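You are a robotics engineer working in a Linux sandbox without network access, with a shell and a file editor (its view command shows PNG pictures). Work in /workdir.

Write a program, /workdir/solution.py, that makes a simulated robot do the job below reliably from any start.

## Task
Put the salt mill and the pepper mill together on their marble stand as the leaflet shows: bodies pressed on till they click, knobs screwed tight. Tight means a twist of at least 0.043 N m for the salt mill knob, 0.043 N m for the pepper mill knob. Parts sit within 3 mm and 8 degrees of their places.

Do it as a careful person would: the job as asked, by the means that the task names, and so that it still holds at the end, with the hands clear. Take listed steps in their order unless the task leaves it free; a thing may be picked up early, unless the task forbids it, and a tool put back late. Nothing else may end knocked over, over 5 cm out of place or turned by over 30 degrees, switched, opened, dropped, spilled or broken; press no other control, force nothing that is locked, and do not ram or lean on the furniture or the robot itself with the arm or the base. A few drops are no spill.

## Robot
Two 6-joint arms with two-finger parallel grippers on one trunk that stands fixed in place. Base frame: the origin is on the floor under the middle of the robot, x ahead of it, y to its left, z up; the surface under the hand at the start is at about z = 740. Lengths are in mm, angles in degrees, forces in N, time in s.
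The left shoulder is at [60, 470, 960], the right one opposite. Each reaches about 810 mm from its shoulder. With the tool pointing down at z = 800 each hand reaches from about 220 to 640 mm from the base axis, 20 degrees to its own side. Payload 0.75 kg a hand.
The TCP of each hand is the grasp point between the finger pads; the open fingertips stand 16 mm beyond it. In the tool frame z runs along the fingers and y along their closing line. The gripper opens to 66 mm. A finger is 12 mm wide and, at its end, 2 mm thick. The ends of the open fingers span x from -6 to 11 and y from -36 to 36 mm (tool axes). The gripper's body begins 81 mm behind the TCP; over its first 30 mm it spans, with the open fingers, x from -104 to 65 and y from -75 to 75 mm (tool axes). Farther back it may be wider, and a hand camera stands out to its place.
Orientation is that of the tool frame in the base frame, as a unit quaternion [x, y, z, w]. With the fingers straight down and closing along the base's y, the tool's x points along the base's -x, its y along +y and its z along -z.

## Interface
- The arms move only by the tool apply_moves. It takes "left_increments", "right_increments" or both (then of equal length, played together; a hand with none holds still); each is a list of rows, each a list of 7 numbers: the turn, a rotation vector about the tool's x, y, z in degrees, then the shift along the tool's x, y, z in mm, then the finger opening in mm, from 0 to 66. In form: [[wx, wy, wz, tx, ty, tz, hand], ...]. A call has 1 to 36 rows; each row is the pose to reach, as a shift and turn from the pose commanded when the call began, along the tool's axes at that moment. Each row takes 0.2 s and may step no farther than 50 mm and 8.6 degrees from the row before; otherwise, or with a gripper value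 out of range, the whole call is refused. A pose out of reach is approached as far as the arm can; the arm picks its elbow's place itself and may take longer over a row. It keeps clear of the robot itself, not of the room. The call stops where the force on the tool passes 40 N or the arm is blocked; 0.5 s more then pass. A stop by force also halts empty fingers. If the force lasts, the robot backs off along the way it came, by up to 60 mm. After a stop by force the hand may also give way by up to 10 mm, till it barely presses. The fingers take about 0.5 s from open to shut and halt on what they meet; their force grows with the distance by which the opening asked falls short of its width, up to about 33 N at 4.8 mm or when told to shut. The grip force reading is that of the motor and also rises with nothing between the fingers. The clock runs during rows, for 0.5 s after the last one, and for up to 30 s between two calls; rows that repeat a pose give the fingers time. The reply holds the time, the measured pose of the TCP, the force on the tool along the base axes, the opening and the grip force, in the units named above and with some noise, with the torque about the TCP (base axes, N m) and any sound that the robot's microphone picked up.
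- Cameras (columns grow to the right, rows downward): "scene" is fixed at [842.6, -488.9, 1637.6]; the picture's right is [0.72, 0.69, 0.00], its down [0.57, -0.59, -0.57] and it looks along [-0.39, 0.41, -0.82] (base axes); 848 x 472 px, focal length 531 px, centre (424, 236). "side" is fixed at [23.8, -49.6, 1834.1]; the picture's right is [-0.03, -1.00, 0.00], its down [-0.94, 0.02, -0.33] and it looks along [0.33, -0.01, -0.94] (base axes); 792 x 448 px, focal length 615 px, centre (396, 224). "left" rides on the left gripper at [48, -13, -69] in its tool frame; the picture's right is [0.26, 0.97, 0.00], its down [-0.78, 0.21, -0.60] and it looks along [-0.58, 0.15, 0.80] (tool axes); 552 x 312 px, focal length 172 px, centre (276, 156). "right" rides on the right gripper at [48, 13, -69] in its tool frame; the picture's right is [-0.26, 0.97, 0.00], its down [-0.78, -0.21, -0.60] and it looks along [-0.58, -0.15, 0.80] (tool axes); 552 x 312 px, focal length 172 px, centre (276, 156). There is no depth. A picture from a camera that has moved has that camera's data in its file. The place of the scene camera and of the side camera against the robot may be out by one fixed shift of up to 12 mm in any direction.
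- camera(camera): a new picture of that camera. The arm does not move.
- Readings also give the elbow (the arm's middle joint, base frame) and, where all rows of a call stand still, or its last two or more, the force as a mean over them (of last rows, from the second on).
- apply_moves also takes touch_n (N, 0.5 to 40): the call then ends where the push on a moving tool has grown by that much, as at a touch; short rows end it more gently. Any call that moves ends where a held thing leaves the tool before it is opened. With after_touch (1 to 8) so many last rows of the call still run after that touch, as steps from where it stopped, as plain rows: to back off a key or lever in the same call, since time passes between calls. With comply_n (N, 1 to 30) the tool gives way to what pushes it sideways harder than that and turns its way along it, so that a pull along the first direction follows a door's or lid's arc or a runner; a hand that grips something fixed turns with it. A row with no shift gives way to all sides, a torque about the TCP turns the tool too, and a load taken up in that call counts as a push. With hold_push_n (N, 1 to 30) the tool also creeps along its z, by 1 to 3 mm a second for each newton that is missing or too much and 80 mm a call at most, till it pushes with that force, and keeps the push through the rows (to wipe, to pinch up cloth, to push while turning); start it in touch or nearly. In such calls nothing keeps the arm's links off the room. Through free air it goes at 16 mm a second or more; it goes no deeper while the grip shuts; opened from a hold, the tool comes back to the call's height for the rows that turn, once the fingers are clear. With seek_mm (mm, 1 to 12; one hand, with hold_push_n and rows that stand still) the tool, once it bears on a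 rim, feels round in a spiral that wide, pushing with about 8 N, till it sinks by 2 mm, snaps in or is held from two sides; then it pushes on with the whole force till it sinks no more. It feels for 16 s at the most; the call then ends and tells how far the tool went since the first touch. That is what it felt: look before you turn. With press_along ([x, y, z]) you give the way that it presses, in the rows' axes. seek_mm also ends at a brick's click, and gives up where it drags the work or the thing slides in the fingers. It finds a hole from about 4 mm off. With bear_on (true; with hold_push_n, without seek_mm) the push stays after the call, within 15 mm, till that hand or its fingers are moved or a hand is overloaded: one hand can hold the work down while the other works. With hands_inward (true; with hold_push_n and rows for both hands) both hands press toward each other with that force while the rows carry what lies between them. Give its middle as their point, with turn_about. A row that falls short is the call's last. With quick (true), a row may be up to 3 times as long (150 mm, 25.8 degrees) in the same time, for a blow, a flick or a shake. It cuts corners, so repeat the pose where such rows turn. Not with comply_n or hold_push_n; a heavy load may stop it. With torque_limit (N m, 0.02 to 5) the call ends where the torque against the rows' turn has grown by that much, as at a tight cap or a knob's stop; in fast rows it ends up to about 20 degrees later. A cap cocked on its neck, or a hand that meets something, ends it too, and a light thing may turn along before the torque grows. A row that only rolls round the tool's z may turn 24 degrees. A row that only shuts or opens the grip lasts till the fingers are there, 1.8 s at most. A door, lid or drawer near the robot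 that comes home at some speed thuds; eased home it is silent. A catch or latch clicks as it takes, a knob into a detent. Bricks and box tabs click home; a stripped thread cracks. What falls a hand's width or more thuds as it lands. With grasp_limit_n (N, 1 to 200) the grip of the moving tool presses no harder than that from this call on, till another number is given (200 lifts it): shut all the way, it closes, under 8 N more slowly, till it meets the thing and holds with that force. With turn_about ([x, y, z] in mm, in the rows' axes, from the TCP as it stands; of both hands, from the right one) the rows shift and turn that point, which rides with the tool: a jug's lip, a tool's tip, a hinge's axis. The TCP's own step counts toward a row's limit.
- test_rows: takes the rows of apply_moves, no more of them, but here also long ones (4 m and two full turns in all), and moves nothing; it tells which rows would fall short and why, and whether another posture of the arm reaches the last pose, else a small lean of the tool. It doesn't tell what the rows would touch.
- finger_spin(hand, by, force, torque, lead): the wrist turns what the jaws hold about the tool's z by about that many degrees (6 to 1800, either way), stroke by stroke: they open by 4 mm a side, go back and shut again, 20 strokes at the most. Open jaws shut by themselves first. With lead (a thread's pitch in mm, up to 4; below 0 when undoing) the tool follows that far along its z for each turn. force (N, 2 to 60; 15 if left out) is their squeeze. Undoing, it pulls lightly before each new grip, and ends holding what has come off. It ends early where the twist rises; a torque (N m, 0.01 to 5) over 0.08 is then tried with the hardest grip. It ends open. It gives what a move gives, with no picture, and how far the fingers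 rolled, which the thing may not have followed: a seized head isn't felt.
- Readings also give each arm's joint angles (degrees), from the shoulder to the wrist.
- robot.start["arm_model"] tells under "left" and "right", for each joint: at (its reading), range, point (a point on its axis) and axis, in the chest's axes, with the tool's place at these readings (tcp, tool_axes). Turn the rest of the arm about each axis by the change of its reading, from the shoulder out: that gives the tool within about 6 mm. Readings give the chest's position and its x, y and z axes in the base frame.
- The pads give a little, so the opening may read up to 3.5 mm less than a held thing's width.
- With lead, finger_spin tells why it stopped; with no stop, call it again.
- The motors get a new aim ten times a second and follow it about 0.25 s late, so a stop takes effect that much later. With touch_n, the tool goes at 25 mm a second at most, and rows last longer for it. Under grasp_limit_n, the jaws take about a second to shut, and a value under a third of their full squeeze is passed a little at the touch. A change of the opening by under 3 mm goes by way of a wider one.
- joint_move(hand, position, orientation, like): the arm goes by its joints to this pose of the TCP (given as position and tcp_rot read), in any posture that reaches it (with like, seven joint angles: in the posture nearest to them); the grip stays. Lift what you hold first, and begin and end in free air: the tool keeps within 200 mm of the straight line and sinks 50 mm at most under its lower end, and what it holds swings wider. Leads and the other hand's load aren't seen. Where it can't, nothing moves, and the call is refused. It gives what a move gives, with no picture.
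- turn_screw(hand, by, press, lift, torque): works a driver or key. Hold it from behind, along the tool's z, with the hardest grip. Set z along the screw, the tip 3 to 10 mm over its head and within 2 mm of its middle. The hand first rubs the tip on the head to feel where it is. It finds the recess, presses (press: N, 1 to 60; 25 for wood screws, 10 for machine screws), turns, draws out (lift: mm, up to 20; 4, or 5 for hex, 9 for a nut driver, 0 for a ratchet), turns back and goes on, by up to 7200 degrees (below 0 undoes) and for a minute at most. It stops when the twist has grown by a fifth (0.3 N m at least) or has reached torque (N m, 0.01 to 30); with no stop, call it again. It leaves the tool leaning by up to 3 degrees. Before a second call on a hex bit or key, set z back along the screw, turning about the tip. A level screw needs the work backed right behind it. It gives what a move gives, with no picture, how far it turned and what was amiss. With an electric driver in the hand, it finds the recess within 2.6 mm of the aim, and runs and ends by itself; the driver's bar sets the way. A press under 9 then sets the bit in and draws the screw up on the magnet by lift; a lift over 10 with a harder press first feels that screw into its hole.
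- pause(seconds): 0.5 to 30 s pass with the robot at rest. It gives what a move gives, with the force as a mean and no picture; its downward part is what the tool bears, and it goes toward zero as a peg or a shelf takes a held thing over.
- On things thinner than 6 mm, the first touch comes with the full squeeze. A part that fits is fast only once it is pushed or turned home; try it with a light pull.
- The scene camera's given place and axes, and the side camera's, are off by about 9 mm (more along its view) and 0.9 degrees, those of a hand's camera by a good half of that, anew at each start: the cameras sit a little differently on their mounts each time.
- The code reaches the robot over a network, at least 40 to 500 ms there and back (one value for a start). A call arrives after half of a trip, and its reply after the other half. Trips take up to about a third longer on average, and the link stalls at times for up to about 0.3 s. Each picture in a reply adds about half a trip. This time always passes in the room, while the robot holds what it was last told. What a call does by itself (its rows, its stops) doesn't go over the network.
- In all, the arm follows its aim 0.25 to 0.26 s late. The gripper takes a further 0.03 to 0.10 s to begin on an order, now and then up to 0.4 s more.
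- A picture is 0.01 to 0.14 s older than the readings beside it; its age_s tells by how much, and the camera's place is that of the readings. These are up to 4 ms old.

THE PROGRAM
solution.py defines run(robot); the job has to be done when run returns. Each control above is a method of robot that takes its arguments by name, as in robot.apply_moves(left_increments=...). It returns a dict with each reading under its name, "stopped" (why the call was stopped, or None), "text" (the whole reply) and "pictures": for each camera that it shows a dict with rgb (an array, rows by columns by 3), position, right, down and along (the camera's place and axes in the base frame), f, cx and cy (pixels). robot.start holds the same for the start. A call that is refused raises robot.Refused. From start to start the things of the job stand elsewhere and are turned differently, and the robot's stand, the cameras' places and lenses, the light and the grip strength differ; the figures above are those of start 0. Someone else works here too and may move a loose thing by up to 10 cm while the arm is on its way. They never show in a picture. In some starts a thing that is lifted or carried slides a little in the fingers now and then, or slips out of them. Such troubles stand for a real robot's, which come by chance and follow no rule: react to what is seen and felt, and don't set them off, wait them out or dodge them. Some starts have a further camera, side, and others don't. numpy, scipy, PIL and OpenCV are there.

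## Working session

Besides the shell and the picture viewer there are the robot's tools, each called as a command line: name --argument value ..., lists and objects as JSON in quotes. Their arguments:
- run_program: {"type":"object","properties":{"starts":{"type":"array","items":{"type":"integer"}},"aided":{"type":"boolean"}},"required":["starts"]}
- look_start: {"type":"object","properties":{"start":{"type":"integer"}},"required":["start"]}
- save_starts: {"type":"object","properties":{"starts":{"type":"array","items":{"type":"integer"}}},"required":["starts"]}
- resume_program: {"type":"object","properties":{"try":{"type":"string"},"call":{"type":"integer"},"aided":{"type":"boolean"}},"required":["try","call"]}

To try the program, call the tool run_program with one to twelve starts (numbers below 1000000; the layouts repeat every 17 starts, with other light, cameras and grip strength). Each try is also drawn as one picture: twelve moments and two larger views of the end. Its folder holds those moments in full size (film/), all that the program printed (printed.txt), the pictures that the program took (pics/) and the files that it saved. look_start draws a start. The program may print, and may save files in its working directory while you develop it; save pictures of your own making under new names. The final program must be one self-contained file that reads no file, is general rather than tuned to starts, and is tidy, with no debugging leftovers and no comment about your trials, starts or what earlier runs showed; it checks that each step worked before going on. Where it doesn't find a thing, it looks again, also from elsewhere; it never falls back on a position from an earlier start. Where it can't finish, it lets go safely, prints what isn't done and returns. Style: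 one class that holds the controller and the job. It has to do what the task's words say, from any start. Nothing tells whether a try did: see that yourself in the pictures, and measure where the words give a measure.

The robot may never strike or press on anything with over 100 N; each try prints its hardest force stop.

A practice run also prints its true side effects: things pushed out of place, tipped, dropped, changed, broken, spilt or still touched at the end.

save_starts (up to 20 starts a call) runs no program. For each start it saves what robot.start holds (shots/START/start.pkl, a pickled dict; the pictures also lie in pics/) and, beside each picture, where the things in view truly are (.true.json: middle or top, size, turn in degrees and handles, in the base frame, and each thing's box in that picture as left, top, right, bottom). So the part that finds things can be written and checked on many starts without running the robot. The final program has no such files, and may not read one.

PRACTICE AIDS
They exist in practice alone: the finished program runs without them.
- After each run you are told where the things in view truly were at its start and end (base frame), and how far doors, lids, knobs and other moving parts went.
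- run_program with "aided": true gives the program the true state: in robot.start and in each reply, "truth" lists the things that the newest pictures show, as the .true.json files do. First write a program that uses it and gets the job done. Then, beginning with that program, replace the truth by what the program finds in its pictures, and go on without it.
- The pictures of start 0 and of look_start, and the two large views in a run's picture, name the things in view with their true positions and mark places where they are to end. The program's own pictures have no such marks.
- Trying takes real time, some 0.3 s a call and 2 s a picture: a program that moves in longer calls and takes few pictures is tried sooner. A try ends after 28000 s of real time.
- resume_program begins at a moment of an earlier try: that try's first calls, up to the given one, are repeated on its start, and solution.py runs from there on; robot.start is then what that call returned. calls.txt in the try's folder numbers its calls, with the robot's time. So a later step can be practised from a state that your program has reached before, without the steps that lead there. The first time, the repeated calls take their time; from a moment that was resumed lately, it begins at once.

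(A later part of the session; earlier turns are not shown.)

run_program --starts '[119,125,127,133,134,135,122,128,131,121,124,130]'

```text
start 119: the program ran to its end; ended at 2968 s after 2173 calls; force stops 0; side effects: none; picture: runs/040_start119/film.png
truly, at the start (base frame, mm): marble mill stand middle [482.0, -81.0, 751.0], turned 13.0 degrees; salt mill foot middle [362.0, 270.0, 761.0], turned 146.0 degrees; salt mill shaft middle [536.0, 223.0, 831.0], turned -90.0 degrees; salt burr ring middle [330.0, 41.0, 749.0], turned 53.0 degrees; mill spring middle [417.0, 208.0, 763.0], turned -153.0 degrees; mill bush middle [499.0, 65.0, 748.0], turned -45.0 degrees; salt mill top middle [410.0, 405.0, 757.0], turned -112.0 degrees; pepper mill foot middle [325.0, -133.0, 749.0], turned -13.0 degrees; pepper mill shaft middle [536.0, -313.0, 831.0], turned -90.0 degrees; pepper burr ring middle [357.0, -275.0, 761.0], turned 36.0 degrees; mill spring middle [533.0, -465.0, 751.0], turned -47.0 degrees; mill bush middle [451.0, -399.0, 760.0], turned 152.0 degrees; pepper mill top middle [561.0, -228.0, 769.0], turned -18.0 degrees; salt mill body middle [575.0, 394.0, 790.0], turned -20.0 degrees; salt mill knob middle [474.0, 193.0, 762.0], turned 158.0 degrees; pepper mill body middle [456.0, -493.0, 790.0], turned -56.0 degrees
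truly, at the end (base frame, mm): marble mill stand middle [482.0, -80.0, 751.0], turned 13.0 degrees; salt mill foot middle [431.0, -87.0, 767.0], turned -52.0 degrees; salt mill shaft middle [431.0, -87.0, 837.0], turned -68.0 degrees; salt burr ring middle [431.0, -87.0, 777.0], turned -78.0 degrees; mill spring middle [431.0, -88.0, 792.0], turned 38.0 degrees; mill bush middle [431.0, -87.0, 871.0], turned -14.0 degrees; salt mill top middle [431.0, -86.0, 888.0], turned 28.0 degrees; pepper mill foot middle [532.0, -63.0, 767.0], turned 100.0 degrees; pepper mill shaft middle [532.0, -63.0, 837.0], turned 40.0 degrees; pepper burr ring middle [532.0, -63.0, 777.0], turned -139.0 degrees; mill bush middle [532.0, -63.0, 871.0], turned -15.0 degrees; pepper mill top middle [532.0, -63.0, 888.0], turned 47.0 degrees; salt mill body middle [431.0, -87.0, 820.0], turned -178.0 degrees; salt mill knob middle [431.0, -87.0, 915.0], turned 27.0 degrees; pepper mill body middle [532.0, -63.0, 820.0], turned 150.0 degrees; pepper mill knob middle [532.0, -63.0, 915.0], turned 53.0 degrees
salt spring: the spring is not in its place.
pepper knob: test drop.
pepper knob: the knob cannot be put down as it is held.
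pepper knob: the knob is not in its place.
Both mills are together, their knobs tight.

start 125: the program ran to its end; ended at 3466 s after 1964 calls; force stops 0; side effects: none; picture: runs/040_start125/film.png
truly, at the start (base frame, mm): marble mill stand middle [396.0, 6.0, 751.0], turned 113.0 degrees; salt mill foot middle [528.0, 77.0, 749.0], turned -176.0 degrees; salt mill shaft middle [486.0, 273.0, 831.0], turned -90.0 degrees; salt burr ring middle [393.0, 453.0, 749.0], turned -159.0 degrees; mill spring middle [532.0, 209.0, 751.0], turned -94.0 degrees; mill bush middle [360.0, 351.0, 760.0], turned 12.0 degrees; salt mill top middle [569.0, 323.0, 757.0], turned 24.0 degrees; pepper mill foot middle [279.0, -284.0, 760.0], turned -177.0 degrees; pepper mill shaft middle [486.0, -263.0, 831.0], turned -90.0 degrees; pepper burr ring middle [575.0, -287.0, 749.0], turned -66.0 degrees; mill spring middle [511.0, -144.0, 763.0], turned -31.0 degrees; mill bush middle [302.0, -215.0, 760.0], turned -57.0 degrees; pepper mill top middle [367.0, -446.0, 757.0], turned -7.0 degrees; salt mill body middle [252.0, 230.0, 790.0], turned 89.0 degrees; salt mill knob middle [446.0, 275.0, 762.0], turned 52.0 degrees; pepper mill body middle [460.0, -379.0, 802.0], turned 89.0 degrees
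truly, at the end (base frame, mm): marble mill stand middle [396.0, 6.0, 751.0], turned 113.0 degrees; salt mill foot middle [412.0, -44.0, 767.0], turned 161.0 degrees; salt mill shaft middle [412.0, -44.0, 837.0], turned -25.0 degrees; salt burr ring middle [412.0, -44.0, 777.0], turned -38.0 degrees; mill spring middle [412.0, -44.0, 792.0], turned -102.0 degrees; mill bush middle [412.0, -44.0, 871.0], turned -141.0 degrees; salt mill top middle [412.0, -44.0, 888.0], turned 74.0 degrees; pepper mill foot middle [371.0, 51.0, 767.0], turned 71.0 degrees; pepper mill shaft middle [371.0, 51.0, 838.0], turned -155.0 degrees; pepper burr ring middle [371.0, 51.0, 777.0], turned -151.0 degrees; mill spring middle [371.0, 51.0, 792.0], turned -133.0 degrees; mill bush middle [371.0, 51.0, 871.0], turned -173.0 degrees; pepper mill top middle [372.0, 51.0, 888.0], turned -56.0 degrees; salt mill body middle [412.0, -44.0, 820.0], turned -35.0 degrees; salt mill knob middle [412.0, -44.0, 915.0], turned 153.0 degrees; pepper mill body middle [371.0, 51.0, 820.0], turned -4.0 degrees
salt spring: the spring has to be taken another way.
salt spring: the spring has to be taken another way.
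salt spring: the spring has to be taken another way.
salt knob: the knob cannot be brought to its place.
pepper knob: test drop.
Both mills are together, their knobs tight.

start 127: the program ran to its end; ended at 2846 s after 2214 calls; force stops 4, the hardest at 40 N; side effects: none; picture: runs/040_start127/film.png
truly, at the start (base frame, mm): marble mill stand middle [504.0, 103.0, 751.0], turned -90.0 degrees; salt mill foot middle [412.0, 550.0, 749.0], turned -149.0 degrees; salt mill shaft middle [532.0, 374.0, 831.0], turned -92.0 degrees; salt burr ring middle [528.0, 247.0, 761.0], turned 61.0 degrees; mill spring middle [490.0, 347.0, 763.0], turned 26.0 degrees; mill bush middle [313.0, 223.0, 748.0], turned 158.0 degrees; salt mill top middle [346.0, 428.0, 769.0], turned 8.0 degrees; pepper mill foot middle [337.0, -332.0, 749.0], turned -174.0 degrees; pepper mill shaft middle [536.0, -163.0, 831.0], turned -90.0 degrees; pepper burr ring middle [403.0, 41.0, 749.0], turned 179.0 degrees; mill spring middle [594.0, -142.0, 751.0], turned -141.0 degrees; mill bush middle [414.0, -337.0, 748.0], turned -14.0 degrees; pepper mill top middle [572.0, -74.0, 769.0], turned 129.0 degrees; salt mill body middle [493.0, 458.0, 802.0], turned -121.0 degrees; salt mill knob middle [287.0, 139.0, 750.0], turned -3.0 degrees; pepper mill body middle [548.0, -295.0, 802.0], turned 25.0 degrees
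truly, at the end (base frame, mm): marble mill stand middle [505.0, 103.0, 751.0], turned -90.0 degrees; salt mill foot middle [510.0, 155.0, 767.0], turned 56.0 degrees; salt mill shaft middle [510.0, 156.0, 837.0], turned -36.0 degrees; salt burr ring middle [510.0, 155.0, 777.0], turned 169.0 degrees; mill spring middle [511.0, 156.0, 792.0], turned -6.0 degrees; mill bush middle [510.0, 156.0, 871.0], turned -52.0 degrees; salt mill top middle [510.0, 156.0, 888.0], turned -44.0 degrees; pepper mill foot middle [511.0, 51.0, 767.0], turned 26.0 degrees; pepper mill shaft middle [511.0, 51.0, 838.0], turned -6.0 degrees; pepper burr ring middle [511.0, 51.0, 777.0], turned 169.0 degrees; mill spring middle [511.0, 51.0, 792.0], turned -99.0 degrees; pepper mill top middle [511.0, 51.0, 888.0], turned 92.0 degrees; salt mill body middle [510.0, 155.0, 820.0], turned -37.0 degrees; salt mill knob middle [510.0, 156.0, 915.0], turned 9.0 degrees; pepper mill body middle [511.0, 51.0, 820.0], turned -64.0 degrees; pepper mill knob middle [511.0, 51.0, 915.0], turned 117.0 degrees
pepper bush: test drop.
pepper bush: the bush cannot be put down as it is held.
pepper bush: the bush is not where it was.
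salt knob's tightening: stopped in row 1 (left hand): the held thing left the tool; the commanded pose is now the measured one.
salt knob's tightening: the fingers have missed the top.
Both mills are together, their knobs tight.

start 133: the program ran to its end; ended at 2624 s after 2016 calls; force stops 1, the hardest at 40 N; side effects: none; picture: runs/040_start133/film.png
truly, at the start (base frame, mm): marble mill stand middle [497.0, 112.0, 751.0], turned -92.0 degrees; salt mill foot middle [342.0, 182.0, 749.0], turned -51.0 degrees; salt mill shaft middle [536.0, 373.0, 831.0], turned -90.0 degrees; salt burr ring middle [588.0, 202.0, 749.0], turned -164.0 degrees; mill spring middle [355.0, 321.0, 763.0], turned -7.0 degrees; mill bush middle [567.0, 302.0, 760.0], turned -61.0 degrees; salt mill top middle [587.0, 532.0, 757.0], turned -103.0 degrees; pepper mill foot middle [321.0, 67.0, 749.0], turned -16.0 degrees; pepper mill shaft middle [536.0, -163.0, 831.0], turned -90.0 degrees; pepper burr ring middle [585.0, -60.0, 756.0], turned 41.0 degrees; mill spring middle [314.0, -184.0, 751.0], turned -77.0 degrees; mill bush middle [302.0, -113.0, 748.0], turned -4.0 degrees; pepper mill top middle [451.0, -121.0, 769.0], turned 162.0 degrees; salt mill body middle [416.0, 554.0, 790.0], turned -77.0 degrees; salt mill knob middle [335.0, 245.0, 762.0], turned -173.0 degrees; pepper mill body middle [473.0, -287.0, 802.0], turned -54.0 degrees
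truly, at the end (base frame, mm): marble mill stand middle [497.0, 112.0, 751.0], turned -92.0 degrees; salt mill foot middle [505.0, 164.0, 767.0], turned -79.0 degrees; salt burr ring middle [505.0, 164.0, 777.0], turned -66.0 degrees; mill spring middle [505.0, 163.0, 792.0], turned 32.0 degrees; salt mill top middle [505.0, 164.0, 888.0], turned -167.0 degrees; pepper mill foot middle [501.0, 60.0, 767.0], turned 134.0 degrees; pepper mill shaft middle [501.0, 61.0, 837.0], turned -160.0 degrees; pepper burr ring middle [501.0, 60.0, 777.0], turned 111.0 degrees; mill spring middle [501.0, 60.0, 792.0], turned 130.0 degrees; mill bush middle [502.0, 61.0, 871.0], turned 6.0 degrees; pepper mill top middle [501.0, 61.0, 888.0], turned 119.0 degrees; salt mill body middle [505.0, 164.0, 820.0], turned 175.0 degrees; salt mill knob middle [505.0, 163.0, 915.0], turned 83.0 degrees; pepper mill body middle [501.0, 60.0, 820.0], turned 38.0 degrees; pepper mill knob middle [501.0, 61.0, 915.0], turned 160.0 degrees; prep board middle [454.0, 373.0, 751.0], turned -90.0 degrees
salt knob's tightening: the fingers have missed the top.
salt knob's tightening: the fingers have missed the top.
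Both mills are together, their knobs tight.

start 134: the program ran to its end; ended at 4243 s after 2776 calls; force stops 1, the hardest at 40 N; side effects: pepper mill crown is still touched; picture: runs/040_start134/film.png
truly, at the start (base frame, mm): marble mill stand middle [372.0, -37.0, 751.0], turned -60.0 degrees; salt mill foot middle [303.0, 257.0, 749.0], turned -177.0 degrees; salt mill shaft middle [536.0, 223.0, 831.0], turned -90.0 degrees; salt burr ring middle [422.0, 378.0, 749.0], turned -115.0 degrees; mill spring middle [355.0, 146.0, 763.0], turned -166.0 degrees; mill bush middle [562.0, -72.0, 748.0], turned 87.0 degrees; salt mill top middle [429.0, 298.0, 769.0], turned -105.0 degrees; pepper mill foot middle [432.0, -322.0, 761.0], turned 89.0 degrees; pepper mill shaft middle [536.0, -313.0, 831.0], turned -90.0 degrees; pepper burr ring middle [602.0, -315.0, 749.0], turned -89.0 degrees; mill spring middle [586.0, -373.0, 751.0], turned 98.0 degrees; mill bush middle [544.0, -459.0, 754.0], turned 150.0 degrees; pepper mill top middle [455.0, -404.0, 769.0], turned -138.0 degrees; salt mill body middle [318.0, 411.0, 766.0], turned 27.0 degrees; salt mill knob middle [534.0, 378.0, 750.0], turned 107.0 degrees; pepper mill body middle [327.0, -523.0, 766.0], turned -14.0 degrees
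truly, at the end (base frame, mm): marble mill stand middle [372.0, -37.0, 751.0], turned -60.0 degrees; salt mill foot middle [351.0, 11.0, 767.0], turned -54.0 degrees; salt mill shaft middle [352.0, 11.0, 838.0], turned -111.0 degrees; salt burr ring middle [351.0, 11.0, 777.0], turned -143.0 degrees; mill bush middle [351.0, 11.0, 871.0], turned 74.0 degrees; salt mill top middle [352.0, 11.0, 888.0], turned -12.0 degrees; pepper mill foot middle [403.0, -78.0, 767.0], turned -120.0 degrees; pepper mill shaft middle [403.0, -78.0, 837.0], turned 85.0 degrees; pepper burr ring middle [403.0, -78.0, 777.0], turned -41.0 degrees; mill bush middle [403.0, -78.0, 872.0], turned 26.0 degrees; pepper mill top middle [65.0, -116.0, 157.0], turned -139.0 degrees; salt mill body middle [351.0, 11.0, 820.0], turned 164.0 degrees; salt mill knob middle [352.0, 11.0, 915.0], turned 142.0 degrees; pepper mill body middle [403.0, -78.0, 821.0], turned -109.0 degrees; pepper mill knob middle [499.0, -19.0, 750.0], turned 60.0 degrees; prep board middle [456.0, -313.0, 751.0], turned -90.0 degrees
pepper ring: the ring cannot be put down as it is held.
salt body: the body is not where it was.
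salt body: the body is not between the fingers.
salt body: the body is not where it was.
salt body: the body has to be taken another way.
salt body: the body is not between the fingers.
pepper body: the body slipped out of the fingers.
pepper top: test drop.
pepper top: the top is not where it was.
pepper top: the top has to be taken another way.
pepper top: the top is not where it was.
pepper top: the top does not go on.
pepper top: the top is not in its place.
pepper top: the top is not where it was.
pepper top: the top is not between the fingers.
Not done: pepper top, pepper knob, pepper knob's tightening.

start 135: the program ran to its end; ended at 2570 s after 1911 calls; force stops 0; side effects: pepper mill bush on the floor; picture: runs/040_start135/film.png
truly, at the start (base frame, mm): marble mill stand middle [496.0, 56.0, 751.0], turned -179.0 degrees; salt mill foot middle [509.0, 375.0, 761.0], turned 152.0 degrees; salt mill shaft middle [585.0, 276.0, 831.0], turned -89.0 degrees; salt burr ring middle [478.0, 182.0, 761.0], turned 176.0 degrees; mill spring middle [399.0, 168.0, 763.0], turned 12.0 degrees; mill bush middle [406.0, 314.0, 760.0], turned -166.0 degrees; salt mill top middle [374.0, 397.0, 764.0], turned -122.0 degrees; pepper mill foot middle [681.0, -331.0, 749.0], turned 8.0 degrees; pepper mill shaft middle [586.0, -263.0, 831.0], turned -90.0 degrees; pepper burr ring middle [515.0, -431.0, 749.0], turned 56.0 degrees; mill spring middle [434.0, -397.0, 763.0], turned -104.0 degrees; mill bush middle [538.0, -340.0, 760.0], turned -151.0 degrees; pepper mill top middle [632.0, -424.0, 757.0], turned -171.0 degrees; salt mill body middle [680.0, 388.0, 790.0], turned -125.0 degrees; salt mill knob middle [571.0, 231.0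, 762.0], turned 153.0 degrees; pepper mill body middle [411.0, -73.0, 790.0], turned 63.0 degrees
truly, at the end (base frame, mm): marble mill stand middle [496.0, 55.0, 751.0], turned -179.0 degrees; salt mill foot middle [549.0, 50.0, 767.0], turned -100.0 degrees; salt mill shaft middle [550.0, 50.0, 838.0], turned -158.0 degrees; salt burr ring middle [549.0, 50.0, 777.0], turned -147.0 degrees; mill spring middle [550.0, 50.0, 792.0], turned -148.0 degrees; salt mill top middle [550.0, 50.0, 888.0], turned 29.0 degrees; pepper mill foot middle [444.0, 48.0, 767.0], turned 17.0 degrees; pepper mill shaft middle [444.0, 48.0, 837.0], turned -82.0 degrees; pepper burr ring middle [444.0, 48.0, 777.0], turned -27.0 degrees; mill spring middle [444.0, 48.0, 792.0], turned -15.0 degrees; mill bush middle [520.0, -281.0, 19.0], turned 141.0 degrees; pepper mill top middle [632.0, -424.0, 757.0], turned -171.0 degrees; salt mill body middle [549.0, 50.0, 820.0], turned 144.0 degrees; salt mill knob middle [550.0, 50.0, 915.0], turned -171.0 degrees; pepper mill body middle [444.0, 48.0, 820.0], turned 78.0 degrees; pepper mill knob middle [345.0, -186.0, 750.0], turned 138.0 degrees
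pepper spring: the spring has to be taken another way.
pepper bush: test drop.
pepper bush: the bush cannot be brought to its place.
pepper bush: the bush has to be taken another way.
pepper bush: the bush is not between the fingers.
pepper bush: the bush cannot be brought to its place.
pepper bush: the bush cannot be brought to its place.
pepper bush: the bush cannot be brought to its place.
pepper bush: the bush cannot be brought to its place.
Not done: pepper bush, pepper top, pepper knob, pepper knob's tightening.

start 122: the program ran to its end; ended at 2684 s after 1968 calls; force stops 0; side effects: none; picture: runs/040_start122/film.png
truly, at the start (base frame, mm): marble mill stand middle [404.0, -59.0, 751.0], turned 179.0 degrees; salt mill foot middle [531.0, 45.0, 749.0], turned -168.0 degrees; salt mill shaft middle [536.0, 223.0, 831.0], turned -90.0 degrees; salt burr ring middle [635.0, 269.0, 749.0], turned -12.0 degrees; mill spring middle [308.0, 41.0, 751.0], turned -85.0 degrees; mill bush middle [408.0, 266.0, 760.0], turned 163.0 degrees; salt mill top middle [322.0, 380.0, 757.0], turned -67.0 degrees; pepper mill foot middle [358.0, -197.0, 761.0], turned 13.0 degrees; pepper mill shaft middle [536.0, -313.0, 831.0], turned -90.0 degrees; pepper burr ring middle [317.0, -352.0, 749.0], turned 87.0 degrees; mill spring middle [544.0, -172.0, 751.0], turned 45.0 degrees; mill bush middle [410.0, 37.0, 748.0], turned 25.0 degrees; pepper mill top middle [403.0, -346.0, 769.0], turned 77.0 degrees; salt mill body middle [550.0, 446.0, 766.0], turned 8.0 degrees; salt mill knob middle [534.0, -51.0, 750.0], turned 8.0 degrees; pepper mill body middle [651.0, -472.0, 766.0], turned 69.0 degrees
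truly, at the end (base frame, mm): marble mill stand middle [405.0, -59.0, 751.0], turned 179.0 degrees; salt mill foot middle [457.0, -66.0, 767.0], turned -130.0 degrees; salt mill shaft middle [457.0, -67.0, 837.0], turned -61.0 degrees; salt burr ring middle [457.0, -66.0, 777.0], turned -25.0 degrees; mill spring middle [458.0, -67.0, 792.0], turned -26.0 degrees; mill bush middle [457.0, -67.0, 871.0], turned -110.0 degrees; salt mill top middle [457.0, -67.0, 888.0], turned 127.0 degrees; pepper mill foot middle [352.0, -63.0, 767.0], turned 117.0 degrees; pepper mill shaft middle [352.0, -64.0, 838.0], turned -32.0 degrees; pepper burr ring middle [352.0, -63.0, 777.0], turned 41.0 degrees; mill spring middle [352.0, -64.0, 792.0], turned -63.0 degrees; pepper mill top middle [352.0, -64.0, 888.0], turned 68.0 degrees; salt mill body middle [457.0, -66.0, 820.0], turned 127.0 degrees; salt mill knob middle [457.0, -67.0, 915.0], turned 25.0 degrees; pepper mill body middle [352.0, -63.0, 820.0], turned 48.0 degrees; pepper mill knob middle [352.0, -64.0, 915.0], turned 173.0 degrees
pepper ring: the ring has to be taken another way.
pepper body: the body is not between the fingers.
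pepper top: test drop.
pepper top: the top has to be taken another way.
pepper top: the top cannot be put down as it is held.
pepper top: the top is not where it was.
Both mills are together, their knobs tight.

start 128: the program ran to its end; ended at 2707 s after 1981 calls; force stops 0; side effects: none; picture: runs/040_start128/film.png
truly, at the start (base frame, mm): marble mill stand middle [507.0, 41.0, 751.0], turned -88.0 degrees; salt mill foot middle [312.0, 275.0, 757.0], turned -178.0 degrees; salt mill shaft middle [531.0, 326.0, 831.0], turned -93.0 degrees; salt burr ring middle [322.0, 418.0, 756.0], turned 73.0 degrees; mill spring middle [406.0, 39.0, 751.0], turned 125.0 degrees; mill bush middle [319.0, 80.0, 748.0], turned 85.0 degrees; salt mill top middle [441.0, 407.0, 769.0], turned -26.0 degrees; pepper mill foot middle [428.0, -147.0, 761.0], turned 119.0 degrees; pepper mill shaft middle [542.0, -226.0, 831.0], turned -84.0 degrees; pepper burr ring middle [392.0, -38.0, 749.0], turned 123.0 degrees; mill spring middle [289.0, -127.0, 751.0], turned 97.0 degrees; mill bush middle [516.0, -383.0, 748.0], turned -16.0 degrees; pepper mill top middle [364.0, -410.0, 757.0], turned 107.0 degrees; salt mill body middle [562.0, 440.0, 802.0], turned 35.0 degrees; salt mill knob middle [589.0, 48.0, 750.0], turned 144.0 degrees; pepper mill body middle [455.0, -237.0, 802.0], turned -74.0 degrees
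truly, at the end (base frame, mm): marble mill stand middle [506.0, 41.0, 751.0], turned -88.0 degrees; salt mill foot middle [511.0, 92.0, 767.0], turned -68.0 degrees; salt mill shaft middle [511.0, 92.0, 837.0], turned -48.0 degrees; salt burr ring middle [511.0, 92.0, 777.0], turned -86.0 degrees; mill spring middle [510.0, 93.0, 792.0], turned -5.0 degrees; mill bush middle [511.0, 92.0, 871.0], turned 24.0 degrees; salt mill top middle [511.0, 92.0, 888.0], turned 49.0 degrees; pepper mill foot middle [513.0, -10.0, 767.0], turned -123.0 degrees; pepper mill shaft middle [513.0, -10.0, 838.0], turned -170.0 degrees; pepper burr ring middle [513.0, -10.0, 777.0], turned 126.0 degrees; mill spring middle [512.0, -10.0, 792.0], turned -113.0 degrees; mill bush middle [513.0, -10.0, 871.0], turned -42.0 degrees; pepper mill top middle [514.0, -10.0, 888.0], turned -71.0 degrees; salt mill body middle [511.0, 92.0, 820.0], turned 63.0 degrees; salt mill knob middle [511.0, 92.0, 915.0], turned 106.0 degrees; pepper mill body middle [513.0, -10.0, 820.0], turned -162.0 degrees
Both mills are together, their knobs tight.

start 131: the program ran to its end; ended at 3647 s after 2345 calls; force stops 5, the hardest at 40 N; side effects: none; picture: runs/040_start131/film.png
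truly, at the start (base frame, mm): marble mill stand middle [419.0, 0.0, 751.0], turned 168.0 degrees; salt mill foot middle [326.0, 351.0, 761.0], turned -5.0 degrees; salt mill shaft middle [478.0, 220.0, 831.0], turned -91.0 degrees; salt burr ring middle [536.0, 206.0, 749.0], turned 14.0 degrees; mill spring middle [276.0, -68.0, 751.0], turned -69.0 degrees; mill bush middle [316.0, 178.0, 760.0], turned -141.0 degrees; salt mill top middle [417.0, 338.0, 769.0], turned 106.0 degrees; pepper mill foot middle [433.0, -181.0, 761.0], turned 37.0 degrees; pepper mill shaft middle [486.0, -313.0, 831.0], turned -90.0 degrees; pepper burr ring middle [491.0, -379.0, 761.0], turned 51.0 degrees; mill spring middle [482.0, -440.0, 763.0], turned -70.0 degrees; mill bush middle [276.0, -166.0, 750.0], turned 95.0 degrees; pepper mill top middle [315.0, -430.0, 769.0], turned -124.0 degrees; salt mill body middle [606.0, 342.0, 766.0], turned 178.0 degrees; salt mill knob middle [384.0, -111.0, 750.0], turned 94.0 degrees; pepper mill body middle [570.0, -368.0, 790.0], turned -40.0 degrees
truly, at the end (base frame, mm): marble mill stand middle [419.0, 0.0, 751.0], turned 168.0 degrees; salt mill foot middle [470.0, -17.0, 767.0], turned -156.0 degrees; salt mill shaft middle [470.0, -17.0, 837.0], turned 120.0 degrees; salt burr ring middle [470.0, -17.0, 777.0], turned -69.0 degrees; mill spring middle [470.0, -17.0, 792.0], turned -145.0 degrees; mill bush middle [470.0, -17.0, 871.0], turned 24.0 degrees; salt mill top middle [470.0, -17.0, 888.0], turned -51.0 degrees; pepper mill foot middle [367.0, 5.0, 767.0], turned -152.0 degrees; pepper mill shaft middle [367.0, 5.0, 838.0], turned 45.0 degrees; pepper burr ring middle [367.0, 5.0, 777.0], turned 120.0 degrees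; mill spring middle [367.0, 5.0, 792.0], turned 151.0 degrees; mill bush middle [367.0, 6.0, 871.0], turned 32.0 degrees; pepper mill top middle [367.0, 5.0, 888.0], turned 144.0 degrees; salt mill body middle [470.0, -17.0, 820.0], turned -66.0 degrees; salt mill knob middle [470.0, -17.0, 915.0], turned -14.0 degrees; pepper mill body middle [367.0, 5.0, 820.0], turned 89.0 degrees
pepper foot: the foot is not where it was.
salt body: the body is not where it was.
salt body: the body is not where it was.
salt body: the body is not where it was.
salt body: the body is not between the fingers.
salt body: the body has to be taken another way.
salt top: the top cannot be brought to its place.
pepper top: test drop.
pepper top: the top is not where it was.
Both mills are together, their knobs tight.

start 121: the program ran to its end; ended at 2627 s after 1947 calls; force stops 0; side effects: none; picture: runs/040_start121/film.png
truly, at the start (base frame, mm): marble mill stand middle [331.0, -54.0, 751.0], turned -89.0 degrees; salt mill foot middle [531.0, 69.0, 756.0], turned -118.0 degrees; salt mill shaft middle [536.0, 223.0, 831.0], turned -90.0 degrees; salt burr ring middle [317.0, 240.0, 749.0], turned 39.0 degrees; mill spring middle [504.0, 239.0, 763.0], turned -179.0 degrees; mill bush middle [377.0, 372.0, 750.0], turned 9.0 degrees; salt mill top middle [621.0, 242.0, 757.0], turned -9.0 degrees; pepper mill foot middle [565.0, -27.0, 749.0], turned -167.0 degrees; pepper mill shaft middle [536.0, -313.0, 831.0], turned -90.0 degrees; pepper burr ring middle [553.0, -140.0, 749.0], turned -62.0 degrees; mill spring middle [583.0, -357.0, 746.0], turned -13.0 degrees; mill bush middle [603.0, -323.0, 748.0], turned 8.0 degrees; pepper mill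 top middle [355.0, -469.0, 763.0], turned -42.0 degrees; salt mill body middle [418.0, 211.0, 802.0], turned 77.0 degrees; salt mill knob middle [305.0, 176.0, 750.0], turned -22.0 degrees; pepper mill body middle [472.0, -399.0, 802.0], turned 73.0 degrees
truly, at the end (base frame, mm): marble mill stand middle [331.0, -55.0, 751.0], turned -89.0 degrees; salt mill foot middle [337.0, -3.0, 767.0], turned -27.0 degrees; salt mill shaft middle [337.0, -4.0, 837.0], turned -143.0 degrees; salt burr ring middle [337.0, -4.0, 777.0], turned -92.0 degrees; mill spring middle [337.0, -4.0, 792.0], turned -106.0 degrees; mill bush middle [338.0, -4.0, 871.0], turned -124.0 degrees; salt mill top middle [337.0, -4.0, 888.0], turned -45.0 degrees; pepper mill foot middle [338.0, -107.0, 767.0], turned -36.0 degrees; pepper mill shaft middle [338.0, -108.0, 837.0], turned 163.0 degrees; pepper burr ring middle [338.0, -107.0, 777.0], turned 71.0 degrees; mill bush middle [338.0, -107.0, 871.0], turned 178.0 degrees; pepper mill top middle [339.0, -107.0, 888.0], turned 173.0 degrees; salt mill body middle [337.0, -3.0, 820.0], turned -64.0 degrees; salt mill knob middle [337.0, -4.0, 915.0], turned 137.0 degrees; pepper mill body middle [338.0, -107.0, 820.0], turned 6.0 degrees; pepper mill knob middle [338.0, -107.0, 915.0], turned 38.0 degrees
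pepper ring: the ring cannot be put down as it is held.
pepper spring: the spring has to be taken another way.
pepper spring: the spring has to be taken another way.
pepper spring: the spring cannot be brought to its place.
pepper knob: test drop.
Both mills are together, their knobs tight.

start 124: the program ran to its end; ended at 3230 s after 2284 calls; force stops 0; side effects: none; picture: runs/040_start124/film.png
truly, at the start (base frame, mm): marble mill stand middle [522.0, 44.0, 751.0], turned 98.0 degrees; salt mill foot middle [395.0, 361.0, 761.0], turned -124.0 degrees; salt mill shaft middle [535.0, 310.0, 831.0], turned -93.0 degrees; salt burr ring middle [382.0, 102.0, 749.0], turned 23.0 degrees; mill spring middle [286.0, 75.0, 751.0], turned 158.0 degrees; mill bush middle [332.0, -7.0, 748.0], turned 55.0 degrees; salt mill top middle [557.0, 372.0, 769.0], turned -100.0 degrees; pepper mill foot middle [458.0, -381.0, 749.0], turned 157.0 degrees; pepper mill shaft middle [536.0, -213.0, 831.0], turned -90.0 degrees; pepper burr ring middle [376.0, -102.0, 761.0], turned 81.0 degrees; mill spring middle [350.0, -262.0, 763.0], turned 15.0 degrees; mill bush middle [430.0, -219.0, 760.0], turned 158.0 degrees; pepper mill top middle [540.0, -276.0, 769.0], turned -109.0 degrees; salt mill body middle [524.0, 509.0, 790.0], turned -23.0 degrees; salt mill knob middle [288.0, 119.0, 750.0], turned -133.0 degrees; pepper mill body middle [630.0, -200.0, 790.0], turned -177.0 degrees
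truly, at the end (base frame, mm): marble mill stand middle [522.0, 44.0, 751.0], turned 98.0 degrees; salt mill foot middle [524.0, -8.0, 767.0], turned -34.0 degrees; salt mill shaft middle [524.0, -8.0, 837.0], turned 158.0 degrees; mill spring middle [524.0, -8.0, 792.0], turned 118.0 degrees; mill bush middle [524.0, -8.0, 871.0], turned -10.0 degrees; salt mill top middle [524.0, -8.0, 888.0], turned -13.0 degrees; pepper mill foot middle [509.0, 94.0, 767.0], turned 75.0 degrees; pepper mill shaft middle [509.0, 94.0, 838.0], turned -180.0 degrees; pepper burr ring middle [509.0, 94.0, 777.0], turned 4.0 degrees; mill spring middle [510.0, 94.0, 792.0], turned -156.0 degrees; mill bush middle [509.0, 94.0, 871.0], turned 87.0 degrees; pepper mill top middle [509.0, 95.0, 888.0], turned -171.0 degrees; salt mill body middle [524.0, -8.0, 820.0], turned 158.0 degrees; salt mill knob middle [524.0, -8.0, 915.0], turned -10.0 degrees; pepper mill body middle [509.0, 94.0, 820.0], turned 12.0 degrees; pepper mill knob middle [509.0, 95.0, 915.0], turned -147.0 degrees
salt body: the body swivels in the fingers.
pepper body: the body swivels in the fingers.
Both mills are together, their knobs tight.

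start 130: the program ran to its end; ended at 2628 s after 1889 calls; force stops 0; side effects: none; picture: runs/040_start130/film.png
truly, at the start (base frame, mm): marble mill stand middle [395.0, 56.0, 751.0], turned -41.0 degrees; salt mill foot middle [309.0, 219.0, 761.0], turned 61.0 degrees; salt mill shaft middle [486.0, 323.0, 831.0], turned -90.0 degrees; salt burr ring middle [286.0, 296.0, 761.0], turned 92.0 degrees; mill spring middle [416.0, 456.0, 763.0], turned -10.0 degrees; mill bush middle [272.0, 428.0, 754.0], turned -55.0 degrees; salt mill top middle [408.0, 299.0, 769.0], turned 102.0 degrees; pepper mill foot middle [428.0, -224.0, 761.0], turned -11.0 degrees; pepper mill shaft middle [486.0, -213.0, 831.0], turned -90.0 degrees; pepper burr ring middle [352.0, -342.0, 761.0], turned 161.0 degrees; mill spring middle [402.0, -366.0, 746.0], turned -15.0 degrees; mill bush middle [502.0, -105.0, 760.0], turned 85.0 degrees; pepper mill top middle [284.0, -356.0, 763.0], turned 59.0 degrees; salt mill body middle [580.0, 359.0, 790.0], turned -61.0 degrees; salt mill knob middle [332.0, 406.0, 762.0], turned -57.0 degrees; pepper mill body middle [578.0, -276.0, 790.0], turned -170.0 degrees
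truly, at the end (base frame, mm): marble mill stand middle [395.0, 55.0, 751.0], turned -41.0 degrees; salt mill foot middle [359.0, 94.0, 767.0], turned 75.0 degrees; salt mill shaft middle [359.0, 95.0, 837.0], turned -116.0 degrees; salt burr ring middle [359.0, 94.0, 777.0], turned -80.0 degrees; mill spring middle [359.0, 94.0, 792.0], turned -9.0 degrees; mill bush middle [359.0, 94.0, 871.0], turned 165.0 degrees; salt mill top middle [359.0, 95.0, 888.0], turned 163.0 degrees; pepper mill foot middle [438.0, 25.0, 767.0], turned 117.0 degrees; pepper burr ring middle [438.0, 25.0, 777.0], turned 106.0 degrees; mill bush middle [439.0, 25.0, 871.0], turned 26.0 degrees; pepper mill top middle [439.0, 25.0, 888.0], turned -68.0 degrees; salt mill body middle [359.0, 94.0, 820.0], turned -90.0 degrees; salt mill knob middle [359.0, 95.0, 915.0], turned 46.0 degrees; pepper mill body middle [438.0, 25.0, 820.0], turned 146.0 degrees; pepper mill knob middle [439.0, 25.0, 915.0], turned 96.0 degrees; prep board middle [404.0, 323.0, 751.0], turned -90.0 degrees
salt ring: the ring is not where it was.
pepper ring: the ring slipped out of the fingers.
pepper knob: test drop.
Both mills are together, their knobs tight.
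```

```bash
cd /workdir/dev; grep -h -E "TEST|END" /workdir/runs/040_*/trace.txt | cut -c1-200 | head -30; cat tr2.py; grep -n -E "!!|STOPPED|HEARD thud|REFUSED" /workdir/runs/040_start134/trace.txt | cut -c1-170
```

```text
 181 TEST ('knob', 60) /workdir/runs/040_start119 {'OPENBLAS_NUM_THREADS': '1', 'OMP_NUM_THREADS': '1'}
2167 END t2968 r6365 c463 m405
 178 TEST ('knob', 60) /workdir/runs/040_start121 {'OPENBLAS_NUM_THREADS': '1', 'OMP_NUM_THREADS': '1'}
1944 END t2627 r5915 c494 m424
 188 TEST ('top', 125) /workdir/runs/040_start122 {'OPENBLAS_NUM_THREADS': '1', 'OMP_NUM_THREADS': '1'}
1962 END t2684 r5822 c613 m423
 156 TEST None /workdir/runs/040_start124 {'OPENBLAS_NUM_THREADS': '1', 'OMP_NUM_THREADS': '1'}
2279 END t3230 r6781 c397 m345
 204 TEST ('knob', 60) /workdir/runs/040_start125 {'OPENBLAS_NUM_THREADS': '1', 'OMP_NUM_THREADS': '1'}
1963 END t3466 r6984 c461 m439
 126 TEST ('bush', 125) /workdir/runs/040_start127 {'OPENBLAS_NUM_THREADS': '1', 'OMP_NUM_THREADS': '1'}
2207 END t2846 r6417 c480 m341
 201 TEST None /workdir/runs/040_start128 {'OPENBLAS_NUM_THREADS': '1', 'OMP_NUM_THREADS': '1'}
1979 END t2707 r6277 c371 m362
 163 TEST ('knob', 125) /workdir/runs/040_start130 {'OPENBLAS_NUM_THREADS': '1', 'OMP_NUM_THREADS': '1'}
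1882 END t2628 r5500 c441 m420
 179 TEST ('top', 125) /workdir/runs/040_start131 {'OPENBLAS_NUM_THREADS': '1', 'OMP_NUM_THREADS': '1'}
2341 END t3647 r6827 c686 m400
 191 TEST None /workdir/runs/040_start133 {'OPENBLAS_NUM_THREADS': '1', 'OMP_NUM_THREADS': '1'}
2011 END t2624 r6183 c396 m382
 208 TEST ('top', 125) /workdir/runs/040_start134 {'OPENBLAS_NUM_THREADS': '1', 'OMP_NUM_THREADS': '1'}
2769 END t4243 r6811 c894 m448
 135 TEST ('bush', 125) /workdir/runs/040_start135 {'OPENBLAS_NUM_THREADS': '1', 'OMP_NUM_THREADS': '1'}
1905 END t2570 r4945 c544 m307
"""compact trace: python tr2.py RUN [lo hi] [v]"""
import sys,re,glob
run=sys.argv[1]; f=f'/workdir/runs/{run}/trace.txt'; nums=[int(a) for a in sys.argv[2:] if a.isdigit()] or [0,99999]
for l in open(f):
    try: n=int(l[:4])
    except ValueError: print(l.rstrip()[:200]); continue
    if not nums[0]<=n<=nums[1]: continue
    if 'v' in sys.argv: print(re.sub(' +',' ',re.sub(r'(?<!\d)0\.','.',l.rstrip()))[:330])
    elif re.search(r'^ *\d+ (fit|make_room|tighten|take_st|END|search)|!!|HEARD|STOPPED|REFUSED|found|relay|set_down|lose(?!_)',l) : print(re.sub(' +',' ',l.rstrip())[:200])
199: 467   !! the ring cannot be put down as it is held
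201: 470  !! the ring cannot be put down as it is held
230: 552   REFUSED joint_move it found no way there; nothing moved
283: 657    !! the body is not where it was
308: 732    !! the body is not between the fingers
326: 781   !! the body is not where it was
351: 845   !! the body has to be taken another way
358: 859    !! the body is not between the fingers
421:1003   STOPPED stopped in row 6 (right hand): the held thing left the tool; the commanded pose is now the measured one
423:1003   !! the body slipped out of the fingers
469:1120   REFUSED joint_move it found no way there; nothing moved
470:1120   REFUSED joint_move it found no way there; nothing moved
471:1122   REFUSED joint_move it found no way there; nothing moved
551:1290  REFUSED joint_move it found no way there; nothing moved
554:1302  !! the top is not where it was
585:1383    !! the top is not where it was
612:1441    !! the top has to be taken another way
637:1469    !! the top is not where it was
648:1523     STOPPED stopped (right hand): the force on the tool passed its limit at 40 N (the readings are from after the stop); the commanded pose is now the measured o
840:1844     !! the top does not go on
850:1878   REFUSED joint_move it found no way there; nothing moved
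851:1880   REFUSED joint_move it found no way there; nothing moved
914:2055   HEARD thud
919:2059    !! the top is not in its place
953:2140    !! the top is not where it was
988:2225     !! the top is not between the fingers
```

View /workdir/runs/040_start134/film.png

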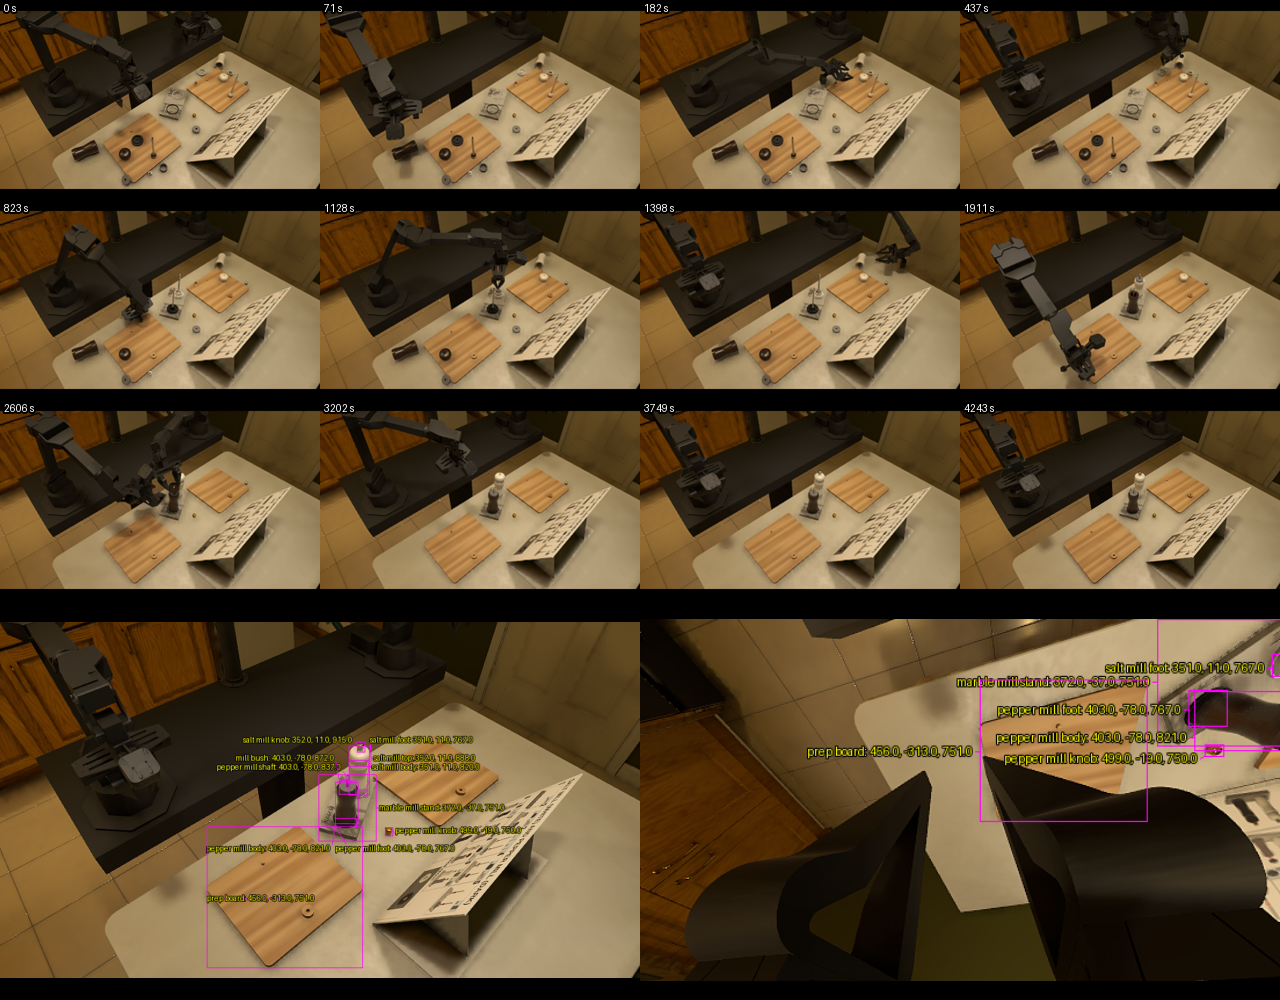

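```bash
cd /workdir/dev; python tr2.py 040_start134 1270 1560 v | cut -c1-260; (export OMP_NUM_THREADS=1 OPENBLAS_NUM_THREADS=1; cat snapall.py | head -30)
```

```text
1271 . l:Sbod.52 l:stan.33 l:Ssha.36 l:Stop.35 r:Sbod.45 r:Ssha.30 r:Stop.11 => [ .2 -.25] h112.0 l.3
1275 . plan r t60 o66 c6.2
1275 pick Ptop [t2038 r2854 c538]
1287 . r:Ptop.55 r:Ptop.39 r:Ptop.31 w50.4
1290 . r:Ptop.42
1290 set_down right [t2059 r2872 c538]
1290 REFUSED joint_move it found no way there; nothing moved
1302 . r:Ptop.32 r:Ptop.02
1302 lose Ptop [t2078 r2891 c538]
1302 !! the top is not where it was
1305 fit top pepper [t2084 r2896 c539]
1305 fell_into_place top pepper [t2084 r2896 c539]
1305 search [t2084 r2896 c539]
1347 identify
1347 found Ptop.37/50 missing []
1347 close_looks Ptop 40
1347 . view
1350 . l:Sbod.24 l:Sfoo.29 l:Pbod.40 l:stan.33 l:Pkno.54 l:Pfoo.37 l:Ptop.32 => Ptop [478.6 70.5 765.4] l51
1350 . view
1355 . r:Pbod.33 r:Pkno.63 r:Stop.04 r:Sbod.29 r:stan.23 r:Sfoo.18 r:Ptop.28 => Ptop [478.1 71.3 767. ] l51
1358 lose Ptop
1358 found Ptop.37/131 missing []
1358 . noplan
1358 relay Ptop [t2163 r2980 c557]
1358 . noplan
1358 . noplan
1358 . noplan
1358 . noplan
1358 . noplan
1358 . noplan
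1358 . noplan
1358 . noplan
1358 . plan l t90 o66 c5.2
1358 . plan l t-45 o66 c2.3
1358 pick Ptop
1370 . l:Ptop.38 l:Pkno.60 l:Ptop.35 l:Ptop.35 w50.4
1373 . l:Ptop.27
1373 set_down left
1383 . l:Ptop.29 l:Ptop.05
1383 lose Ptop
1383 !! the top is not where it was
1385 fit top pepper [t2215 r3032 c563]
1385 fell_into_place top pepper [t2215 r3032 c563]
1385 search [t2215 r3032 c563]
1427 identify
1427 found Ptop.43/7 missing []
1427 close_looks Ptop 40
1427 . view
1430 . l:Sbod.29 l:Sfoo.19 l:Pbod.50 l:stan.45 l:Pkno.63 l:Pfoo.27 l:Ptop.42 => Ptop [478.4 58.5 757. ] l7
1430 . view
1435 . r:Pbod.33 r:Pkno.67 r:Sbod.38 r:stan.34 r:Sfoo.17 r:Ptop.32 => Ptop [479. 57.8 755.5] l7
1438 lose Ptop
1438 found Ptop.45/177 missing []
1438 . noplan
1438 relay Ptop [t2293 r3111 c578]
1438 . noplan
1438 . noplan
1438 . noplan
1438 . noplan
1438 . noplan
1438 . noplan
1438 . noplan
1438 . noplan
1438 . plan l t142 o66 c18.9
1438 . plan l t-45 o66 c2.3
1438 pick Ptop
1441 . l:Ptop.58 l:Pkno.55
1441 !! the top has to be taken another way
1443 fit top pepper [t2314 r3130 c584]
1443 fell_into_place top pepper [t2314 r3130 c584]
1443 . noplan
1443 relay Ptop [t2314 r3130 c584]
1443 . noplan
1443 . noplan
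1443 . noplan
1443 . noplan
1443 . noplan
1443 . noplan
1443 . noplan
1443 . noplan
1443 . noplan
1443 . noplan
1443 . noplan
1443 . noplan
1443 . plan l t150 o66 c20.7
1443 . plan l t-35 o66 c1.0
1443 pick Ptop
1455 . l:Ptop.47 l:Pkno.60 l:Ptop.30 l:Ptop.20 w50.4
1458 . l:Ptop.24
1458 set_down left
1469 . l:Ptop.08 l:Ptop.05
1469 lose Ptop
1469 !! the top is not where it was
1472 fit top pepper [t2366 r3192 c596]
1472 fell_into_place top pepper [t2366 r3192 c596]
1472 search [t2366 r3192 c596]
1513 identify
1513 found Ptop.39/6 missing []
1513 close_looks Ptop 40
1513 . view
1516 . l:Sbod.15 l:Sfoo.13 l:Ptop.37 => Ptop [359. 265.2 772.9] l6
1516 . view
1522 . r:stan.32 r:Ptop.40 => Ptop [359.8 265.5 773.9] l7
1523 STOPPED stopped (right hand): the force on the tool passed its limit at 40 N (the readings are from after the stop); the commanded pose is now the measured one
1528 lose Ptop
1528 found Ptop.41/6 missing []
1528 . plan l t-35 o66 c1.0
1528 pick Ptop [t2453 r3285 c616]
1537 . l:Ptop.57 l:Ptop.31 l:Ptop.21 w50.4
1540 . l:Ptop.14
1540 insert left Ptop [t2477 r3305 c617]
1543 . view
1546 . l:stan.40 l:Ptop.19 l:Ptop.09 RECAP.00
1547 . r:Pbus.33 r:Pbod.54 r:Psha.33 r:Ptop.22 r:Ptop.20 RECAP.00
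1547 . => [ 4.77 -.03] h170.5 l1.6
1549 . >175.0:168.9(2.9,F-1) l:stan.35 l:Ptop.20 l:Ptop.46 RECAP.46
1550 . r:Pbus.30 r:Pbod.62 r:Psha.40 r:Ptop.19 r:Ptop.18 RECAP.00
1550 . => [-2.97 2.82] h169.2 l3.3
1551 . >166.0:162.5(2.8,F-1)
1551 thread Ptop 157 shaft 1.10
1554 . >161.0:159.2(3.4,F-2) l:stan.34 l:Ptop.48 r:Pbod.67 r:Pbus.32 r:Psha.43 r:Ptop.20 r:Ptop.21 RECAP.00
1554 . => [-4.12 3.94] h158.4 l.9
1557 . >161.0:169.5(1.2,F-2) l:stan.32 l:Ptop.47 r:Pbus.35 r:Pbod.58 r:Psha.35 r:Ptop.20 r:Ptop.20 RECAP.00
1557 . => [-.59 1.26] h168.9 l1.4
1560 . >161.0:160.7(1.5,F-2) l:stan.22 l:Ptop.48 r:Pbod.70 r:Pbus.35 r:Psha.44 r:Ptop.20 r:Ptop.16 RECAP.00
1560 . => [ .89 -1.1 ] h160.6 l.9
"""python snapall.py RUN : replays with the run's own code; snapshots after each pinch of a pick, at each fit/search; events of watches"""
from replay import *
import os,sys,re
run=sys.argv[1]; os.makedirs('/tmp/rp/'+run,exist_ok=True); os.chdir('/tmp/rp/'+run)
src=open(f'/workdir/runs/{run}/solution.py').read().replace("gate('take_stock'); gate('search')","")
G={'__name__':'old'}; exec(compile(src,'old','exec'),G); G['CAP']=1e9; J=G['MillJob']; EV=[]
r=Replay(run,int(sys.argv[2]) if len(sys.argv)>2 else 99999)
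def snap(job,tag):
    for t in job.things+job.lost:
        for _,so in t.form.solids: so.outlines.clear()
    pickle.dump({k:v for k,v in vars(job).items() if k!='robot'},open(f'/workdir/dev/snap/{run}_{r.n}{tag}.pk','wb'))
    pickle.dump(EV,open(f'/workdir/dev/snap/{run}.ev','wb'))
def wrap(name,before):
    f=getattr(J,name)
    def g(s,*a,**k):
        before(s,*a); return f(s,*a,**k)
    setattr(J,name,g)
def b_loosen(s,part,slack):
    if slack==2.0: EV.append((r.n,'picked',part.kind,part.mill)); snap(s,'p')
wrap('loosen',b_loosen)
wrap('watch',lambda s,arms,part,slack=.3:EV.append((r.n,'watch',[a.side for a in arms],slack)))
for n in 'thread','lower','let_go','inspect','twist_home','press': wrap(n,lambda s,*a,n=n:EV.append((r.n,n)))
for n in 'fit','search','tighten','inspect','relay': wrap(n,lambda s,*a,n=n:snap(s,n[0]))
G['TAP'][0]=tap=G['Tap'](r); job=J(tap)
try: job.run()
except (Halt,IndexError): pass
snap(job,'e'); print(run,'reached',r.n)
```

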